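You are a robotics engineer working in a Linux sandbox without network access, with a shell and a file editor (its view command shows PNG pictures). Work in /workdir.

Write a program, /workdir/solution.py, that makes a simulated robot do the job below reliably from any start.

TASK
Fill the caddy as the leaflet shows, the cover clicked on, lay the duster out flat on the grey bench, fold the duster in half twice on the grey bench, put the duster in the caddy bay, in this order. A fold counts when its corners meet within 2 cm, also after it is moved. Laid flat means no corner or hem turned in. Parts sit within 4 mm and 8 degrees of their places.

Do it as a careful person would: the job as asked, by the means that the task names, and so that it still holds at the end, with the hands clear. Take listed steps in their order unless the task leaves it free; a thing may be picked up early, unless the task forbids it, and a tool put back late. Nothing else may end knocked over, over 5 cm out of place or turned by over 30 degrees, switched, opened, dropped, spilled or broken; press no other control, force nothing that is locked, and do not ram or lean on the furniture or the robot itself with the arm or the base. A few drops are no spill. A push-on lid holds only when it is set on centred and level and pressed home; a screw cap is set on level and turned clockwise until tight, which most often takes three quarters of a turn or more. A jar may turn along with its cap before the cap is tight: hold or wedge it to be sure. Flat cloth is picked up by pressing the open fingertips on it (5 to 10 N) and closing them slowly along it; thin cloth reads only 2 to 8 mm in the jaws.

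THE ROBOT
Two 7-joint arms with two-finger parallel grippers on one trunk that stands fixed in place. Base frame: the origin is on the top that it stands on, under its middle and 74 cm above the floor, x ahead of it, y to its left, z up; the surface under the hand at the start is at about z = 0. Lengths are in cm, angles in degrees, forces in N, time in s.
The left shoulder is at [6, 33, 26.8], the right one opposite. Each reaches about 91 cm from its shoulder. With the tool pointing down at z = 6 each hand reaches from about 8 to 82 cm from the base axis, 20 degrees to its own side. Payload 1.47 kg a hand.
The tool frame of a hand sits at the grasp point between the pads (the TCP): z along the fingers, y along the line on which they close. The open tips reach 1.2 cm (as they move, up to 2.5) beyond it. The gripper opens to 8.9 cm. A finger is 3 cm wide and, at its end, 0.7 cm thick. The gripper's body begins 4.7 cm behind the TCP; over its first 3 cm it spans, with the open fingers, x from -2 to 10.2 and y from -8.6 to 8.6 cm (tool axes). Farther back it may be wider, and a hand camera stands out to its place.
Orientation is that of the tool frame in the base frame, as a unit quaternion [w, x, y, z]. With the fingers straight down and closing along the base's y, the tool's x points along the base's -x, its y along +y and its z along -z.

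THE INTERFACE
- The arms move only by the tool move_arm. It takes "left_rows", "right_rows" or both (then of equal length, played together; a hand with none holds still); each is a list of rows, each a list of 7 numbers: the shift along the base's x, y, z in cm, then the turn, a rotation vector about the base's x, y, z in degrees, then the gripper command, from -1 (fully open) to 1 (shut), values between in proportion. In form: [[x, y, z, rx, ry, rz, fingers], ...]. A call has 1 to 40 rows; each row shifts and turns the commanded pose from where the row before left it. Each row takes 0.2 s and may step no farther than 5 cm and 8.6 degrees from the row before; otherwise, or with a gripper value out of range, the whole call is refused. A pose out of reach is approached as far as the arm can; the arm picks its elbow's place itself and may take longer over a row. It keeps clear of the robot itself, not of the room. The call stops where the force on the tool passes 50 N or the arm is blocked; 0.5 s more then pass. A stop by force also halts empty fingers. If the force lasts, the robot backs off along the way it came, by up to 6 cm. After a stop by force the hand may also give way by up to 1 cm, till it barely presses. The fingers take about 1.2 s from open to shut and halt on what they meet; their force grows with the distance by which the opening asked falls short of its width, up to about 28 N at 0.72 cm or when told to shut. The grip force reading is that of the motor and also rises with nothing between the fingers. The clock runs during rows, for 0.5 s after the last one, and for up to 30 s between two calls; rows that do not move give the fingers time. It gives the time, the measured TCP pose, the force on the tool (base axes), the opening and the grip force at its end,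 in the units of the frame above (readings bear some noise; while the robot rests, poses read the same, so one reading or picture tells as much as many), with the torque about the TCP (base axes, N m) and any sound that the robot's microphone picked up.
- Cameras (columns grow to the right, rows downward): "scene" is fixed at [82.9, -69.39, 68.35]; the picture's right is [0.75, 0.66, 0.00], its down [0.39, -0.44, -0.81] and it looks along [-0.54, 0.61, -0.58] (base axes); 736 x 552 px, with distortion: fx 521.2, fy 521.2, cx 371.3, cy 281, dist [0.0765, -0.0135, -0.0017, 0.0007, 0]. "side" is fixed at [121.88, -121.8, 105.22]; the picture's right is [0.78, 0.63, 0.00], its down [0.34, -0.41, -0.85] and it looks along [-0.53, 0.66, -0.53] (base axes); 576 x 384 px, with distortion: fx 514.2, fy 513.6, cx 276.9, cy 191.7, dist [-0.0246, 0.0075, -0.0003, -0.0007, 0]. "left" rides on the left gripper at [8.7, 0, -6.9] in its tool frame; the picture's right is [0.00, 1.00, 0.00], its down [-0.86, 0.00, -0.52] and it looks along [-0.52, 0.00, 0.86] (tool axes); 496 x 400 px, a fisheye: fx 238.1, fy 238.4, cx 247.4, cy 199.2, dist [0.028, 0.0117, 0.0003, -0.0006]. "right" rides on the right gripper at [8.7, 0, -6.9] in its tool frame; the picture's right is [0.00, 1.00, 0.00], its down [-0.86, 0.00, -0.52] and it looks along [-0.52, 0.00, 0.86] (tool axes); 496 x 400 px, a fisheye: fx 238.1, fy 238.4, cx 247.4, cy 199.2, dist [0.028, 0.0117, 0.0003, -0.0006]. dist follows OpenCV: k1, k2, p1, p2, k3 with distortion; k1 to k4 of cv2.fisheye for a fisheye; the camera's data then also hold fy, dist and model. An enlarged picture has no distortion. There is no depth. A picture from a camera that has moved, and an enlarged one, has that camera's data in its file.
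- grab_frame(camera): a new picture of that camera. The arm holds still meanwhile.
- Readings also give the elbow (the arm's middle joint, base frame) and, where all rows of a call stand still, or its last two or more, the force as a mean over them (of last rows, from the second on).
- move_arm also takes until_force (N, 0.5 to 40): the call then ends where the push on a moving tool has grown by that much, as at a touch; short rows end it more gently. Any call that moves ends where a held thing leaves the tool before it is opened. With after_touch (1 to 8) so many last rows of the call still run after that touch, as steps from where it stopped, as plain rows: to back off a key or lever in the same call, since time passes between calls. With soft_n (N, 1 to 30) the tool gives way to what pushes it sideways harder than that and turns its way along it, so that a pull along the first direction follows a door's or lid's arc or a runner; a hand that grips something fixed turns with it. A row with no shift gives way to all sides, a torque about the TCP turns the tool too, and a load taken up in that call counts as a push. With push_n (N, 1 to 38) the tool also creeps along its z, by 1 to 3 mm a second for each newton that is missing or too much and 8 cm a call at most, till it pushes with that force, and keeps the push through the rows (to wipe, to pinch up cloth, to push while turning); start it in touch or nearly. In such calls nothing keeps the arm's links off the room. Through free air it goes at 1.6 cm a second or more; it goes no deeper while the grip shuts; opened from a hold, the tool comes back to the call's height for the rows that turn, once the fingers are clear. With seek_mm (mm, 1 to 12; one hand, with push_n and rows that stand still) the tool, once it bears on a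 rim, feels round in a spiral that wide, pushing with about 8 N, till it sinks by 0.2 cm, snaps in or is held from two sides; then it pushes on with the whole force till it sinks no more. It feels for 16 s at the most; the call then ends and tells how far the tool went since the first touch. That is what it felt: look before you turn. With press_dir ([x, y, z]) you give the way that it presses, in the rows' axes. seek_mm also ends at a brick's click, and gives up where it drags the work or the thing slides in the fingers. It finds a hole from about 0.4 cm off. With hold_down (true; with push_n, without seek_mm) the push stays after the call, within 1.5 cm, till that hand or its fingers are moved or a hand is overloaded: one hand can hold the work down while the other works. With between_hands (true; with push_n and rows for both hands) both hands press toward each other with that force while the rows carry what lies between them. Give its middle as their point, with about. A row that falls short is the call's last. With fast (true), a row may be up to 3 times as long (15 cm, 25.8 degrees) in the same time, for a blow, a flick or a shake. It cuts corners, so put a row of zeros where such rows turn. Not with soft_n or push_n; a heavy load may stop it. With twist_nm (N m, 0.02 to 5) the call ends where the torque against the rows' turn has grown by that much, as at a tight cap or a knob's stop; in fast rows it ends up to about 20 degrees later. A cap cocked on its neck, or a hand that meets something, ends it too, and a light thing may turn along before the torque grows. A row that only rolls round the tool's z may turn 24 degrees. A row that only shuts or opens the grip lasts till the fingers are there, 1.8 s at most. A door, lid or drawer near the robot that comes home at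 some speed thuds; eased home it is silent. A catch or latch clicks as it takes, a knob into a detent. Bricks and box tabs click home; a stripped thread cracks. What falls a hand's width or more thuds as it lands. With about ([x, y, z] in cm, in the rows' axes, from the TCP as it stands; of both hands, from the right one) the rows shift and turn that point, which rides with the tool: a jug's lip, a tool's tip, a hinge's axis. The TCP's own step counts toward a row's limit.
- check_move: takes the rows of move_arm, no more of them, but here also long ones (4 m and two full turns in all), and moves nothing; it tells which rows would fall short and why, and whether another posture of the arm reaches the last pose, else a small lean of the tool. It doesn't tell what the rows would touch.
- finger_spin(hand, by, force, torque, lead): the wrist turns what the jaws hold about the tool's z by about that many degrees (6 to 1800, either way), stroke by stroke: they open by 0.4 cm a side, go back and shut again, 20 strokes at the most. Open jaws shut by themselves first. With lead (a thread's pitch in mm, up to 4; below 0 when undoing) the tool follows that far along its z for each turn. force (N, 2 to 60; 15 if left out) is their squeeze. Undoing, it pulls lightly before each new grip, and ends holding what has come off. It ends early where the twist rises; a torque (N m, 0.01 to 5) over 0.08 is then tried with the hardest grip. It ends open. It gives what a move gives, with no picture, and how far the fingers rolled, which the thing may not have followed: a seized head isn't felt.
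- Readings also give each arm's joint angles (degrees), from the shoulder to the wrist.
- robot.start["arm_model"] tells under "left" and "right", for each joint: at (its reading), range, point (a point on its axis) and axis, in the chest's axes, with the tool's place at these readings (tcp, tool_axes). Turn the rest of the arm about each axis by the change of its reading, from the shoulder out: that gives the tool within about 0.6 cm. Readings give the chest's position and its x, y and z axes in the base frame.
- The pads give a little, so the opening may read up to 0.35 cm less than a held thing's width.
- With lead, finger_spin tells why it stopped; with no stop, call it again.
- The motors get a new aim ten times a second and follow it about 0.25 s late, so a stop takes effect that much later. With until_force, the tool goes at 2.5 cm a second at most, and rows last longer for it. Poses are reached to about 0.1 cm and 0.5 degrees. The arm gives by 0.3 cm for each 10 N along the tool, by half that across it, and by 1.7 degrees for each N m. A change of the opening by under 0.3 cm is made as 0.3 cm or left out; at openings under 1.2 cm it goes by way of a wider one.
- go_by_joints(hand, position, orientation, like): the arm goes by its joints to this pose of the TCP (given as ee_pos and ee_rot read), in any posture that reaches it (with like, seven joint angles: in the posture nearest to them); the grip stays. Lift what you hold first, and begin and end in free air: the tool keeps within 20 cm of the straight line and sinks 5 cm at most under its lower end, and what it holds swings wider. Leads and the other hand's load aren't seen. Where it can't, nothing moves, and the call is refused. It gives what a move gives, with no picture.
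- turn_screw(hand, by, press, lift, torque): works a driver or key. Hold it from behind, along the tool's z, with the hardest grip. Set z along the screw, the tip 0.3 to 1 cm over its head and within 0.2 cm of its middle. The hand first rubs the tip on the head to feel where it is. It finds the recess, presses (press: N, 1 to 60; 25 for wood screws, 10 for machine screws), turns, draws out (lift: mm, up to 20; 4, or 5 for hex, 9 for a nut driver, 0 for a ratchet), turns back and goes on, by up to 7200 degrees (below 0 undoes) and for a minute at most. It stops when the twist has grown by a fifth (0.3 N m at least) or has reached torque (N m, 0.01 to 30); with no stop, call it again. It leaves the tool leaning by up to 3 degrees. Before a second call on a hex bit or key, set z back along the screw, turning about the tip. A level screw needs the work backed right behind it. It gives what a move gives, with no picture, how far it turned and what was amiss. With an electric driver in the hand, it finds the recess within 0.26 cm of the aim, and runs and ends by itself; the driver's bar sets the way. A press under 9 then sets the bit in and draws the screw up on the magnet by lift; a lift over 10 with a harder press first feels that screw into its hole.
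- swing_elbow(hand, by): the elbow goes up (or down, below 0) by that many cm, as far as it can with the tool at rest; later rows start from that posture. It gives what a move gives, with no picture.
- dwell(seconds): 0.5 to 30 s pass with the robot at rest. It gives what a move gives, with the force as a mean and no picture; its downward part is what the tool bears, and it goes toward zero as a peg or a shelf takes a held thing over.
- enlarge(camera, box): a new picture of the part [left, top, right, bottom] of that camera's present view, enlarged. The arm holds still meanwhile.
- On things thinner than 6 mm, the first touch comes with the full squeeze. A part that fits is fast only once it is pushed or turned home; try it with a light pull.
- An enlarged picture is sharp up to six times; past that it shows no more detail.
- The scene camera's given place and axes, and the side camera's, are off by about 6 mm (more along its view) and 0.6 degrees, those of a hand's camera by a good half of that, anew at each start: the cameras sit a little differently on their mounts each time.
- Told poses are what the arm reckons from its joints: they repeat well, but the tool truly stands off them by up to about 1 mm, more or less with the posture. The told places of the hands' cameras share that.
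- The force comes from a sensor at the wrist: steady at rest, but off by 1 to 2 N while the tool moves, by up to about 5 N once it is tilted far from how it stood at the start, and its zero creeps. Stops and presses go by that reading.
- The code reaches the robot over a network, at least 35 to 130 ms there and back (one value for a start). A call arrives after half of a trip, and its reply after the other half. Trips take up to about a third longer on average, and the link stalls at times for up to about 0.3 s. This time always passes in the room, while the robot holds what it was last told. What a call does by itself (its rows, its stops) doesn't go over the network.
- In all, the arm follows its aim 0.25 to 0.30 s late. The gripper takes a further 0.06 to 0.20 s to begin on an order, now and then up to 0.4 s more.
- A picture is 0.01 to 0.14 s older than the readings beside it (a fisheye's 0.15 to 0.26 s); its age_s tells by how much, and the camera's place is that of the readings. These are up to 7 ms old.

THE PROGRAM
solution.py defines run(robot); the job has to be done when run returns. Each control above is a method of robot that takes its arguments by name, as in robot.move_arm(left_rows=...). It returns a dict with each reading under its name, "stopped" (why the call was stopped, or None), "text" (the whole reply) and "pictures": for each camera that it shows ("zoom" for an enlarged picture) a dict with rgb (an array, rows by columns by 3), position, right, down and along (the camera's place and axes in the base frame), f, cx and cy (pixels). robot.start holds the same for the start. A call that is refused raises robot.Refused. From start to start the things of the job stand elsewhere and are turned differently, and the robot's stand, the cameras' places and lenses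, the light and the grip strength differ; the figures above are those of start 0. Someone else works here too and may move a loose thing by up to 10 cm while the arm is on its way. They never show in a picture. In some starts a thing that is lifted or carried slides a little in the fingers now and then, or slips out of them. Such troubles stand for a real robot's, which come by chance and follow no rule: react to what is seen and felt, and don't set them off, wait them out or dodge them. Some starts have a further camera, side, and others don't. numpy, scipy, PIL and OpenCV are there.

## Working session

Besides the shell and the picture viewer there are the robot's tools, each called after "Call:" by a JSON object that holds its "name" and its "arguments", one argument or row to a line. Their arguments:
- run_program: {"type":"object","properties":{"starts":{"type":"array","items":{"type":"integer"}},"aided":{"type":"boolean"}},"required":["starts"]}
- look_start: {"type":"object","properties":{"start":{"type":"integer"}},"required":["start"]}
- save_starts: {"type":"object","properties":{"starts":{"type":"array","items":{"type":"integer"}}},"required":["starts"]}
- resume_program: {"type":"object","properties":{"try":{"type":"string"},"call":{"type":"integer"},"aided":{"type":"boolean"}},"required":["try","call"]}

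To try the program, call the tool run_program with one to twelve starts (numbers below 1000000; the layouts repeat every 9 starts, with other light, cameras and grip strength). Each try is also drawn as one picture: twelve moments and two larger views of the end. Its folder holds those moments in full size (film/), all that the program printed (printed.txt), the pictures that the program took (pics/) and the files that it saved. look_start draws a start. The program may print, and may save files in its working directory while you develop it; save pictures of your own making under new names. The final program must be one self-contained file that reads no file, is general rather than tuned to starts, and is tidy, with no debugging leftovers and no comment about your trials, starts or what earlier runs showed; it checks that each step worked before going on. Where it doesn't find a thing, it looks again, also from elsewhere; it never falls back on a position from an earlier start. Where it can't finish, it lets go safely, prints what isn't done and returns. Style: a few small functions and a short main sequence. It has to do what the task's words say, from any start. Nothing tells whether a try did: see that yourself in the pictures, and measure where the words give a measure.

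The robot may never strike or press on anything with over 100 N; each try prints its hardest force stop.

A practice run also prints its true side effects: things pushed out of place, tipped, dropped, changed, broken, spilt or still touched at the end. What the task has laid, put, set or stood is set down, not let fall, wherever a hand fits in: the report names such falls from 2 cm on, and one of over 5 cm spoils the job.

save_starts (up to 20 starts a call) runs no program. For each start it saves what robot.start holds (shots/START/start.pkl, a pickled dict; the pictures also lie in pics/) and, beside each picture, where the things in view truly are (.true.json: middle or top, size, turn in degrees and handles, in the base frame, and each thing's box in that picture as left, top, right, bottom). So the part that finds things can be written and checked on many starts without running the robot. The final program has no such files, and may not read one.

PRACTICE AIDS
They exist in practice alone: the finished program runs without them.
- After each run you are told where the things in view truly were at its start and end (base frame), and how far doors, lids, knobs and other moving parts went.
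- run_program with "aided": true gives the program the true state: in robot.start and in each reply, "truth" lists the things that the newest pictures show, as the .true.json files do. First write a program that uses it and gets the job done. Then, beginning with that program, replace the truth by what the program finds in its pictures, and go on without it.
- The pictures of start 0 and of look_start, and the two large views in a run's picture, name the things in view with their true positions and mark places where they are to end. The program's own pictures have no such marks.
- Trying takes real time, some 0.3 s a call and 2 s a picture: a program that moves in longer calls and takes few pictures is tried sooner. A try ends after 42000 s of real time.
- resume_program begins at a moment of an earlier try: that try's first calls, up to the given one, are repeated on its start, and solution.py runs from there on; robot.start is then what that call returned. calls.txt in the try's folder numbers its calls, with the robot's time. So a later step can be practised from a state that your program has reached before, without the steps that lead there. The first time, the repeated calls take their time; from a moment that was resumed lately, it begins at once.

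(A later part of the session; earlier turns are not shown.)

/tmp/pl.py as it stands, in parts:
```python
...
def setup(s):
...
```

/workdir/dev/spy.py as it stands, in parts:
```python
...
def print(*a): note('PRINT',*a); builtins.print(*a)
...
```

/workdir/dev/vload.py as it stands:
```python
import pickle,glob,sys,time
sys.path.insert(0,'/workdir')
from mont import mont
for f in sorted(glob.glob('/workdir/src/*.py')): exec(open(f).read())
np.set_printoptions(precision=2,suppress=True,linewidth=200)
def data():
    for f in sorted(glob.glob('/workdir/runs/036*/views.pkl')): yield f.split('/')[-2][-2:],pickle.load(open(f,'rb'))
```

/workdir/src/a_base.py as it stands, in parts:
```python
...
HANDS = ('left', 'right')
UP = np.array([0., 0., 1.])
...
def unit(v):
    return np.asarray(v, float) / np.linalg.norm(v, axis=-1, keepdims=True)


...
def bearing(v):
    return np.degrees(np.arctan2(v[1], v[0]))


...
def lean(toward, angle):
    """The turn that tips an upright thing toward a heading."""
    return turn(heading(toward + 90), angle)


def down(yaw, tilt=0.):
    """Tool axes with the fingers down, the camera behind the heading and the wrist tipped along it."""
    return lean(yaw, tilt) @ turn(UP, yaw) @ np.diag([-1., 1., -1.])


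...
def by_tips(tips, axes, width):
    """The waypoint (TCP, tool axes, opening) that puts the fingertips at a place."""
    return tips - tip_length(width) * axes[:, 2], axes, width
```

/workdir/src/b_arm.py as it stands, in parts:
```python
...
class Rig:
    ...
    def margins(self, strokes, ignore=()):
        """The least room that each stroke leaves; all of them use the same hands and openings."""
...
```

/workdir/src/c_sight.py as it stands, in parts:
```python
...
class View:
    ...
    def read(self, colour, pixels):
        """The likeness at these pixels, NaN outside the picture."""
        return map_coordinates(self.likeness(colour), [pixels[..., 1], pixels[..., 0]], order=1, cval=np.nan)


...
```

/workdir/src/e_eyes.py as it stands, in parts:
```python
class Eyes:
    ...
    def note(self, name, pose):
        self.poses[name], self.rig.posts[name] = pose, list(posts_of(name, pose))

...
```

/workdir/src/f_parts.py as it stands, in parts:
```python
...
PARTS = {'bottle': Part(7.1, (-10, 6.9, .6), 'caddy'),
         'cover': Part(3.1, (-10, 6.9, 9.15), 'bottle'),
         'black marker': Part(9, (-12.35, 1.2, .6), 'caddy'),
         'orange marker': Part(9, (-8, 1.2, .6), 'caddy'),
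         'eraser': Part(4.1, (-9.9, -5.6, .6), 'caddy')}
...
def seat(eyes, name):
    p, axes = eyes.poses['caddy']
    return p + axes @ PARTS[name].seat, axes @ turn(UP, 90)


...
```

View /tmp/m.png

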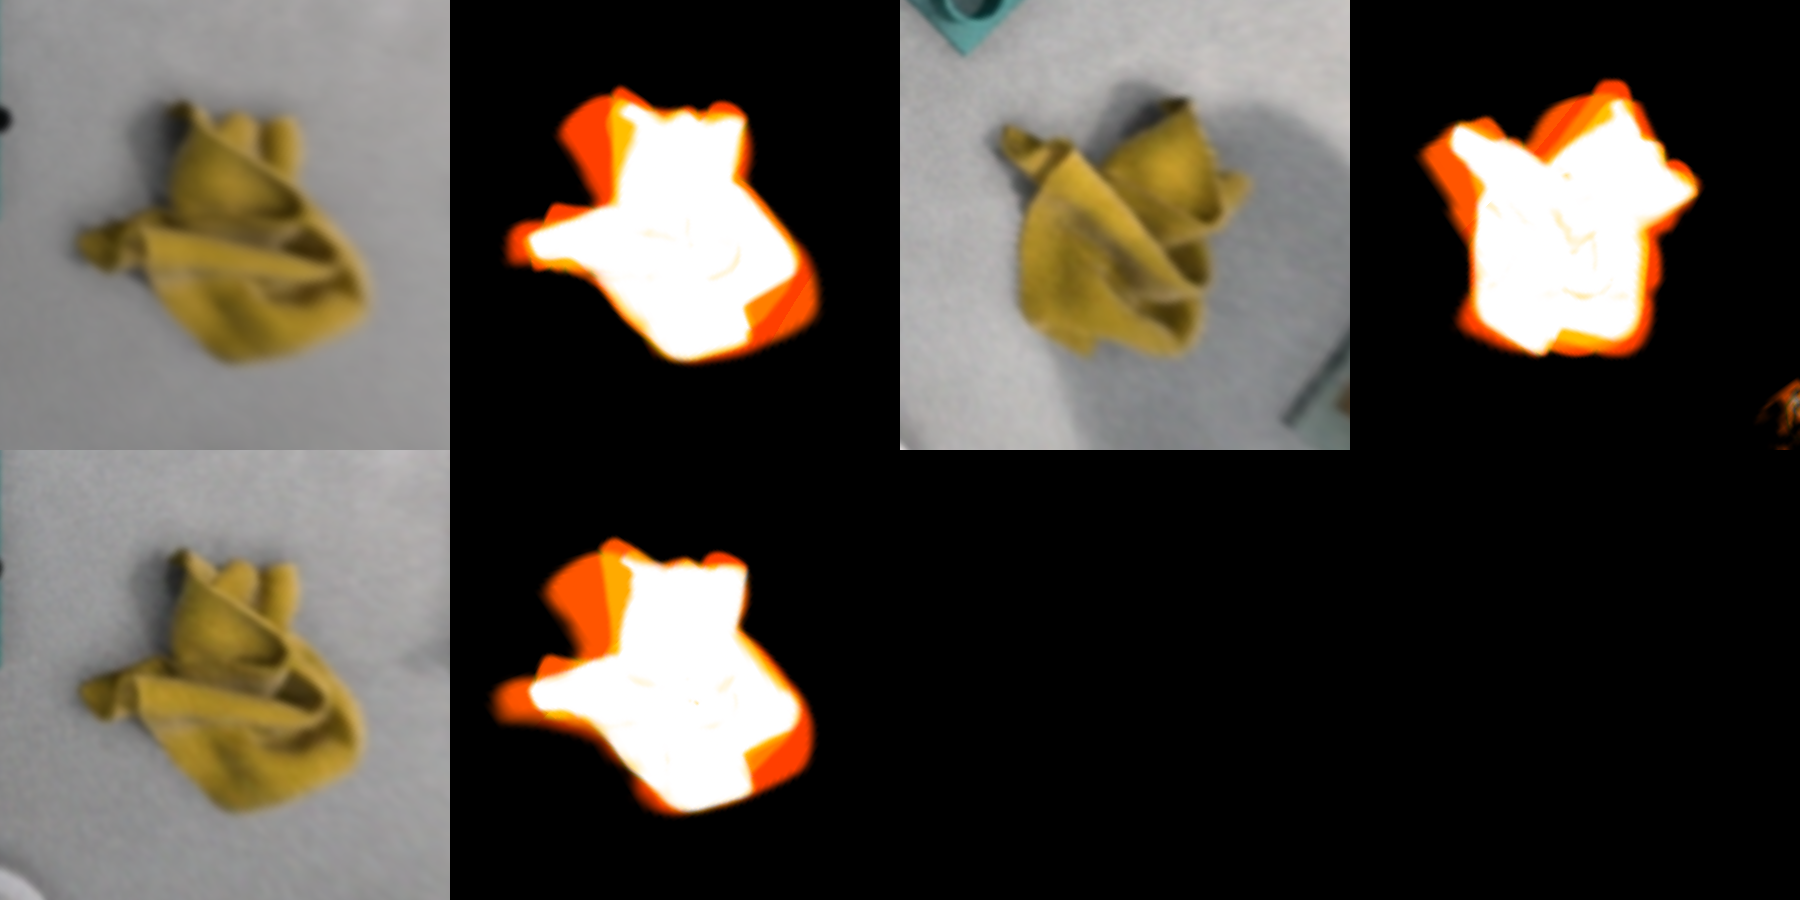

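```bash
cd /workdir && cat > /tmp/c2.py <<'E'
__name__='x'
exec(open('/tmp/pl.py').read())
def strokes(pts,n,L,roll,taus=(0,15,30)):
    e=unit(pts[0]-pts[1])
    for hands,cams,tau in product((HANDS,HANDS[::-1]),product((1,-1),(1,-1)),product(taus,taus)):
        st={}
        for h,p,out,cam,t in zip(hands,pts,(e,-e),cams,tau):
            A=down(bearing(cam*out),cam*t)
            st[h]=[by_tips(p+s*n+z*UP,lean(bearing(n),r*roll)@A,w) for s,z,r,w in ((2.75,16,0,4.5),(2.75,.5,0,4.5),(8.6,7,.33,0),(15.6,9.5,.8,0),(L-7,7,1,0),(L-3.8,3,1,0),(L-.5,6,1,3.2),(L,14,.5,3.2))]
        yield st,(hands[0][0],cams,tau)
for s in (0,2,8):
    rig,eyes,T=setup(s)
    for m in PARTS: eyes.note(m,seat(eyes,m))
    p,A=eyes.poses['caddy']; v,u=A[:,0],-A[:,1]   # along bench, toward front
    c=p-30.5*v-4.5*u
    print('layout',s,c)
    for name,n in (('front',u),('back',-u),('toCaddy',v),('toBoard',-v)):
        e=np.cross(UP,n); out=[]
        for kind,offs in (('f1',(13.2,-13.2)),('f2+',(13.2,3.5)),('f2-',(-3.5,-13.2))):
            o=kind+':'
            for roll in (45,25,0):
                S=list(strokes([c-14.8*n+k*e for k in offs],n,29.6,roll)); r=rig.margins([x[0] for x in S]); k=r.argmax()
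                o+=' %.1f'%r[k]
            out.append(o+' '+str(S[k][1]).replace(' ',''))
        print('  ',name,' | '.join(out))
E
python /tmp/c2.py
```

```text
layout 0 [33.1  4.5  0. ]
   front f1: -3.7 -3.7 -3.7 ('l',(1,1),(0,0)) | f2+: -3.7 -3.7 -3.7 ('l',(1,1),(0,0)) | f2-: -0.4 -0.4 -0.4 ('l',(-1,-1),(15,0))
   back f1: -6.9 -6.7 -4.8 ('r',(1,1),(0,0)) | f2+: -2.5 -1.6 -0.2 ('r',(-1,-1),(0,15)) | f2-: -6.9 -6.7 -4.8 ('r',(1,1),(0,0))
   toCaddy f1: -8.0 0.7 0.8 ('r',(-1,1),(0,0)) | f2+: -7.7 -2.0 -0.4 ('r',(-1,-1),(0,30)) | f2-: -3.9 -1.4 -0.5 ('r',(1,1),(30,30))
   toBoard f1: -3.7 -3.1 -0.3 ('l',(1,-1),(0,0)) | f2+: -0.4 -0.3 -0.1 ('l',(1,-1),(15,30)) | f2-: -3.7 -3.1 -0.3 ('l',(-1,-1),(30,0))
layout 2 [33.65  8.12  0.  ]
   front f1: -3.9 1.6 1.4 ('l',(1,1),(15,0)) | f2+: -3.5 -0.8 -0.2 ('l',(-1,1),(30,15)) | f2-: -0.6 0.0 -0.5 ('l',(-1,1),(30,15))
   back f1: -3.7 -2.0 0.7 ('r',(1,1),(0,15)) | f2+: -5.7 -2.1 -0.6 ('r',(1,-1),(0,30)) | f2-: -7.0 -1.2 -0.6 ('r',(1,-1),(0,30))
   toCaddy f1: -11.7 -3.7 0.4 ('r',(1,-1),(15,0)) | f2+: -8.8 -2.0 -0.4 ('r',(1,-1),(15,30)) | f2-: -11.7 -3.4 -0.6 ('r',(1,-1),(30,15))
   toBoard f1: -3.2 -1.6 -0.4 ('l',(-1,1),(0,15)) | f2+: -1.1 -0.2 -0.2 ('r',(-1,1),(30,15)) | f2-: -3.8 -1.6 -0.9 ('l',(-1,1),(30,15))
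layout 8 [33.1 14.5  0. ]
   front f1: -5.9 -5.9 -5.9 ('l',(-1,1),(30,0)) | f2+: -5.9 -5.9 -5.9 ('l',(-1,1),(30,0)) | f2-: -0.6 -0.6 -0.6 ('l',(-1,-1),(0,15))
   back f1: -8.7 -8.6 -7.1 ('r',(1,-1),(0,30)) | f2+: -2.9 -2.5 -1.4 ('r',(1,-1),(30,0)) | f2-: -9.2 -8.5 -7.1 ('r',(1,-1),(0,30))
   toCaddy f1: -11.3 -3.9 -0.8 ('r',(1,-1),(0,0)) | f2+: -11.3 -3.9 -0.8 ('r',(1,-1),(0,30)) | f2-: -8.5 -2.8 -0.5 ('r',(-1,-1),(30,0))
   toBoard f1: -1.5 -0.9 0.6 ('l',(-1,1),(0,0)) | f2+: -2.3 -1.4 -0.1 ('l',(-1,-1),(0,30)) | f2-: -1.5 -0.9 -0.6 ('l',(-1,1),(30,0))
```

```bash
cd /workdir && ls && wc -l src/*.py
```

```text
build.sh
dev
last.sh
mont.py
pics
runs
shots
solution.py
src
start0
z.sh
   69 src/a_base.py
  254 src/b_arm.py
  170 src/c_sight.py
   57 src/d_things.py
   96 src/e_eyes.py
  146 src/f_parts.py
   25 src/z_main.py
  817 total
```

```bash
cd /workdir && cat src/a_base.py src/b_arm.py
```

```text
"""Fill the cleaning caddy, then spread, fold and stow the duster.

Lengths are in cm, angles in degrees and forces in N, all in the robot's base frame.
"""
from collections import namedtuple
from itertools import islice, product

import cv2
import numpy as np
from scipy.ndimage import gaussian_filter, map_coordinates
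from scipy.spatial import ConvexHull
from scipy.spatial.transform import Rotation

HANDS = ('left', 'right')
UP = np.array([0., 0., 1.])
OPEN = 8.9
HOVER = 20.
AMPLE = 2.5
PARK = {'left': ((50, 48, 45), 90), 'right': ((16, -68, 48), 180)}
# Posts are upright cylinders that the arms keep clear of: x, y, radius, top.
MAST = [(0, 0, 6, 10), (5, 0, 4, 10), (-1, 0, 3.5, 30), (-5, 0, 5, 85)]


class Setback(Exception):
    """A step didn't work; the robot looks again and retries."""


# ---------------------------------------------------------------- geometry

def unit(v):
    return np.asarray(v, float) / np.linalg.norm(v, axis=-1, keepdims=True)


def heading(angle):
    return np.array([np.cos(np.radians(angle)), np.sin(np.radians(angle)), 0.])


def bearing(v):
    return np.degrees(np.arctan2(v[1], v[0]))


def at_height(p, z):
    return np.array([p[0], p[1], z], float)


def turn(axis, angle):
    return cv2.Rodrigues(np.radians(angle) * np.asarray(axis, float))[0]


def lean(toward, angle):
    """The turn that tips an upright thing toward a heading."""
    return turn(heading(toward + 90), angle)


def down(yaw, tilt=0.):
    """Tool axes with the fingers down, the camera behind the heading and the wrist tipped along it."""
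    return lean(yaw, tilt) @ turn(UP, yaw) @ np.diag([-1., 1., -1.])


def tip_length(width):
    """How far the fingertips reach beyond the TCP at an opening."""
    return np.sqrt(5.5 ** 2 - (width / 2 - .9) ** 2) - 3


def by_tips(tips, axes, width):
    """The waypoint (TCP, tool axes, opening) that puts the fingertips at a place."""
    return tips - tip_length(width) * axes[:, 2], axes, width


# ---------------------------------------------------------------- arms

class Arm:
    """Kinematics and rough shape of one arm, for many postures at once."""

    def __init__(self, model, chest):
        self.at = np.array(model['at'])
        self.range = np.array(model['range'])
        self.points = np.array(model['point']) + chest
        self.axes = np.array([unit(axis) for axis in model['axis']])
        self.tcp = np.array(model['tcp']) + chest
        self.tool = Rotation.from_matrix(np.array(model['tool_axes']).T).as_matrix()
        self.shoulder = self.points[0]

    def forward(self, q):
        """The TCP, the tool's axes, and each joint's point and axis."""
        spin, shift = np.tile(np.eye(3), (len(q), 1, 1)), np.zeros((len(q), 3))
        points, axes = [], []
        for point, axis, angle in zip(self.points, self.axes, np.radians(q - self.at).T):
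            points.append(spin @ point + shift)
            axes.append(spin @ axis)
            cross = np.cross(np.eye(3), axis)
            spin = spin @ (np.eye(3) + np.multiply.outer(np.sin(angle), cross)
                           + np.multiply.outer(1 - np.cos(angle), cross @ cross))
            shift = points[-1] - spin @ point
        return spin @ self.tcp + shift, spin @ self.tool, np.stack(points, 1), np.stack(axes, 1)

    def reach(self, q, p, axes, rounds=3, free=np.ones(7)):
        """The postures that least joint motion leads to, and by how much they miss."""
        for _ in range(rounds):
            tcp, tool, points, pivots = self.forward(q)
            gain = np.concatenate([np.cross(pivots, tcp[:, None] - points) / 30, pivots], 2) * free[:, None]
            miss = np.c_[(p - tcp) / 30, np.cross(tool, axes, axis=1).sum(2) / 2]
            step = (gain @ np.linalg.solve(gain.swapaxes(1, 2) @ gain + 1e-3 * np.eye(6), miss[..., None]))[..., 0]
            q = q + np.degrees(step / np.maximum(1, 2 * np.abs(step).max(1, keepdims=True)))
        return q, 30 * np.linalg.norm(miss, axis=1)

    def upright(self, p, axes):
        """The postures with the elbow straight up that reach these poses."""
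        q = np.tile([0., 0, 0, 125, 0, 55, 0], (len(p), 1))
        q[:, 0] = bearing((p - 20 * axes[:, :, 2] - self.shoulder).T) * self.axes[0, 2]
        roll = self.forward(q)[1].swapaxes(1, 2) @ axes
        q[:, 6] = bearing([roll[:, 0, 0] + roll[:, 1, 1], roll[:, 1, 0] - roll[:, 0, 1]])
        q[:, 6] *= np.sign(self.axes[6] @ self.tool[:, 2])
        q = self.reach(q, p, axes, 12, np.array([1, 1, 0, 1, 1, 1, 1]))[0]
        q[:, 6] = (q[:, 6] + 180) % 360 - 180
        return q

    def balls(self, q, width):
        """Balls (x, y, z, radius) that cover the fingers (the first four), the hand and the arm."""
        tcp, tool, points, axes = self.forward(q)
        knuckle, back = np.interp(width, [0, 4, OPEN], [4.4, 6.1, 7.7]), np.interp(width, [0, 4, OPEN], [4.4, 5.1, 7])
        half = [(0, width / 2 + .2, tip_length(width) - 1.4, 1.4), (0, width / 2 + .8, -2.4, 1.5),
                (0, knuckle, -back, 1), (.4, 2.6, -7.4, 2.9), (0, 1.6, -12.5, 3.9)]
        hand = np.array([(x, side * y, z, r) for x, y, z, r in half for side in (1, -1)]
                        + [(-3.7, 0, -10, 2.6), (9.2, 0, -8.3, 1.9), (5.5, 0, -10.7, 1.2), (0, 0, -18, 4.3),
                           (0, 0, -24.7, 5)])
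        wrist, elbow = points[:, 5], points[:, 3]
        back = axes[:, 4] * np.sign(((elbow - wrist) * axes[:, 4]).sum(1, keepdims=True))
        links = [wrist + k * back for k in (0, 10, 20, 30)] + [elbow, (points[:, 2] + self.shoulder) / 2]
        links += [points[:, 0] + k * axes[:, 1] for k in (-8, 8)] + [points[:, 0] - k * UP for k in (0, 10, 20)]
        centres = np.concatenate([tcp[:, None] + hand[:, :3] @ tool.swapaxes(1, 2), np.stack(links, 1)], 1)
        return centres, np.r_[hand[:, 3], 6.5, 6, 6, 7, 7.5, 8, 7, 7, 9, 8.8, 9]

    def ease(self, q):
        """How far (in cm, roughly) a posture is from a joint's end, a stretched arm or an elbow far behind."""
        tcp, _, points, _ = self.forward(q)
        slack = np.minimum(q - self.range[:, 0], self.range[:, 1] - q).min(1)
        out, elbow = (tcp - self.shoulder)[:, :2], (points[:, 3] - self.shoulder)[:, :2]
        behind = np.linalg.norm(elbow, axis=1) * ((out * elbow).sum(1) < 0)
        return np.min([(slack - 5) / 4, (q[:, 3] - 38) / 8, (np.abs(q[:, 5]) - 8) / 4, (13.5 - behind) / 2,
                       (points[:, 3, 2] - 30) / 2], 0)


def between(start, end, share):
    """Waypoints part of the way from start to end."""
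    swing = Rotation.from_matrix(end[1] @ start[1].swapaxes(-1, -2)).as_rotvec()
    return (start[0] + share * (end[0] - start[0]), Rotation.from_rotvec(share * swing).as_matrix() @ start[1],
            start[2] + share * (end[2] - start[2]))


def steps_needed(start, end, length, angle):
    swing = Rotation.from_matrix(end[1] @ start[1].swapaxes(-1, -2)).magnitude()
    shift = np.linalg.norm(end[0] - start[0], axis=-1)
    return int(np.ceil(max(np.max(shift) / length, np.degrees(np.max(swing)) / angle, 1)))


def gap(one, other):
    """The least distance between two sets of balls."""
    (a, ra), (b, rb) = one, other
    square = (a ** 2).sum(2)[:, :, None] + (b ** 2).sum(2)[:, None] - 2 * a @ b.swapaxes(1, 2)
    return (np.sqrt(np.maximum(square, 0)) - ra[:, None] - rb).min((1, 2))


def post_gap(balls, posts):
    centres, radii = balls
    posts = np.array(posts, float)
    aside = np.linalg.norm(centres[:, :, None, :2] - posts[:, :2], axis=3) - posts[:, 2]
    above = centres[:, :, None, 2] - posts[:, 3]
    return (np.hypot(np.maximum(aside, 0), np.maximum(above, 0)) - radii[:, None]).min((1, 2))


class Rig:
    """Plans and makes the arms' moves. A stroke gives each hand that takes part a list of waypoints."""

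    def __init__(self, robot):
        self.robot, self.now = robot, robot.start
        chest = np.array(robot.start['chest position'])
        self.arms = {h: Arm(robot.start['arm_model'][h], chest) for h in HANDS}
        self.asked = {h: self.width(h) for h in HANDS}
        self.rest = {h: (np.array(p, float), down(yaw), OPEN) for h, (p, yaw) in PARK.items()}
        self.posts, self.sounds = {}, ''
        self.chance, self.whim = np.random.default_rng(0), 0

    def width(self, hand):
        return self.now[hand + '_grip_width']

    def pose(self, hand):
        axes = Rotation.from_quat(np.roll(self.now[hand + '_ee_rot'], -1)).as_matrix()
        return np.array(self.now[hand + '_ee_pos']), axes, self.asked[hand]

    def posture(self, hand, waypoint):
        return self.arms[hand].upright(waypoint[0][None], waypoint[1][None])

    def margins(self, strokes, ignore=()):
        """The least room that each stroke leaves; all of them use the same hands and openings."""
        paths = {h: [(np.array([s[h][k][0] for s in strokes]), np.array([s[h][k][1] for s in strokes]), way[2])
                     for k, way in enumerate(path)] for h, path in strokes[0].items()}
        posts = sum((group for name, group in self.posts.items() if name not in ignore), MAST)
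        q = {h: self.arms[h].upright(*path[0][:2]) for h, path in paths.items()}
        balls = {h: self.arms[h].balls(self.posture(h, self.rest[h]), OPEN) for h in HANDS if h not in paths}
        least = np.full(len(strokes), np.inf)
        for k in range(len(next(iter(paths.values())))):
            legs = {h: (path[max(k - 1, 0)], path[k]) for h, path in paths.items()}
            count = max(steps_needed(*leg, 5, 20) for leg in legs.values())
            for share in np.arange(1, count + 1) / count:
                for h, leg in legs.items():
                    p, axes, width = between(*leg, share)
                    q[h], miss = self.arms[h].reach(q[h], p, axes)
                    balls[h] = centres, radii = self.arms[h].balls(q[h], width)
                    own = gap((centres[:, :15], radii[:15]), (centres[:, -6:], radii[-6:]))
                    least = np.min([least, self.arms[h].ease(q[h]), np.where(miss > .3, -miss, np.inf), own,
                                    post_gap(balls[h], posts) - .3, 2 * ((centres[..., 2] - radii)[:, 4:-3].min(1) - 1)], 0)
                least = np.minimum(least, gap(balls['left'], balls['right']))
        return least

    def choose(self, options, ignore=()):
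        """Of (cost, stroke, ...) options, the one that best weighs its cost against the room it leaves.

        The whim blurs the costs, so that a retry goes about it in another way.
        """
        best, top, groups = None, -np.inf, {}
        options = sorted(((cost + self.whim * self.chance.random(), *rest) for cost, *rest in options), key=lambda o: o[0])
        for k, option in enumerate(options):
            kind = str([(h, [way[2] for way in path]) for h, path in option[1].items()])
            groups.setdefault((k // 200, kind), []).append(option)
        for group in groups.values():
            if AMPLE - group[0][0] > top:
                room = self.margins([option[1] for option in group], ignore)
                worth = np.where(room > 0, np.minimum(room, AMPLE) - [option[0] for option in group], -np.inf)
                if worth.max() > top:
                    best, top = group[worth.argmax()], worth.max()
        if best is None:
            raise Setback('no safe way for the arms')
        return best

    def follow(self, stroke, pace=3., **how):
        """Moves through the waypoints in straight lines, pace cm to a row. Tells why it stopped, if it did."""
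        last, rows = {h: self.pose(h) for h in stroke}, {h: [] for h in stroke}
        for ways in zip(*stroke.values()):
            count = max(steps_needed(last[h], way, pace, min(8, 4 * pace)) for h, way in zip(stroke, ways))
            for h, (p, axes, width) in zip(stroke, ways):
                swing = Rotation.from_matrix(axes @ last[h][1].T).as_rotvec(degrees=True)
                rows[h] += [[*(p - last[h][0]) / count, *swing / count, w]
                            for w in np.linspace(last[h][2], width, count + 1)[1:]]
                last[h] = p, axes, width
        return self.play(rows, **how)

    def play(self, rows, **how):
        """Plays rows of shift, turn and opening."""
        for first in range(0, len(next(iter(rows.values()))), 40):
            part = {h: np.array(rows[h][first:first + 40], float) for h in rows}
            self.asked.update({h: part[h][-1, 6] for h in part})
            self.now = self.robot.move_arm(**{h + '_rows': np.c_[r[:, :6], np.clip(1 - 2 * r[:, 6] / OPEN, -1, 1)].tolist()
                                              for h, r in part.items()}, **how)
            self.sounds += self.now.get('heard', '')
            if self.now['stopped'] or 'out of reach' in self.now['text']:
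                return self.now['stopped'] or 'out of reach'
        return None

    def move(self, stroke, pace=3.):
        """Follows a stroke through free air."""
        stopped = self.follow(stroke, pace)
        if stopped:
            raise Setback(stopped)

    def grip(self, hands, width):
        return self.play({h: [[0, 0, 0, 0, 0, 0, width]] for h in hands})

    def rise(self):
        """Lifts each hand that is still low."""
        poses = {h: self.pose(h) for h in HANDS}
        low = {h: [(at_height(p, HOVER), axes, width)] for h, (p, axes, width) in poses.items() if p[2] < HOVER - 3}
        if low:
            self.follow(low)

    def let_go(self):
        """Sets down whatever the hands hold, and lifts them."""
        held = {h: self.pose(h) for h in HANDS if self.asked[h] == 0 and self.width(h) > .25}
        if held:
            self.follow({h: [(at_height(p, 3), axes, 0)] for h, (p, axes, _) in held.items()}, .5, until_force=4)
            self.grip(held, min(OPEN, max(map(self.width, held)) + 2.5))
        self.rise()

    def jump(self, hand, waypoint):
        """Takes an empty hand by its joints to a waypoint, ending with the elbow up."""
        start, end = np.array(self.now[hand + '_joint angles']), self.posture(hand, waypoint)[0]
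        if np.abs(end - start).max() < 8 and np.linalg.norm(self.pose(hand)[0] - waypoint[0]) < .3:
            return
        postures = np.linspace(start, end, 2 + int(abs(end[0] - start[0]) / 65))[1:]
        places, tools = self.arms[hand].forward(postures)[:2]
        places[-1], tools[-1] = waypoint[:2]
        for p, axes, like in zip(places, tools, postures):
            quaternion = np.roll(Rotation.from_matrix(axes).as_quat(), 1)
            self.now = self.robot.go_by_joints(hand=hand, position=p.tolist(), orientation=quaternion.tolist(),
                                               like=like.tolist())
            if self.now['stopped']:
                raise Setback(self.now['stopped'])

    def begin(self, stroke):
        """Brings the hands to a stroke's first waypoints and parks the one that has no part in it."""
        self.rise()
        if len(stroke) == 2:
            self.jump('left', self.rest['left'])
        for hand in sorted(HANDS[::-1], key=lambda h: h in stroke):
            self.jump(hand, stroke[hand][0] if hand in stroke else self.rest[hand])
        for hand, path in stroke.items():
            if abs(self.asked[hand] - path[0][2]) > .2:
                self.grip([hand], path[0][2])



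    def take_up(self, options, ignore=()):
        """Chooses a stroke and begins it, passing over those whose start the robot refuses."""
        options = list(options)
        for _ in range(5):
            option = self.choose(options, ignore)
            try:
                self.begin(option[1])
                return option
            except self.robot.Refused:
                hand, path = next(iter(option[1].items()))
                options = [o for o in options if hand not in o[1] or np.abs(o[1][hand][0][1] - path[0][1]).max() > .3]
        raise Setback('the robot finds no way to the start')
```

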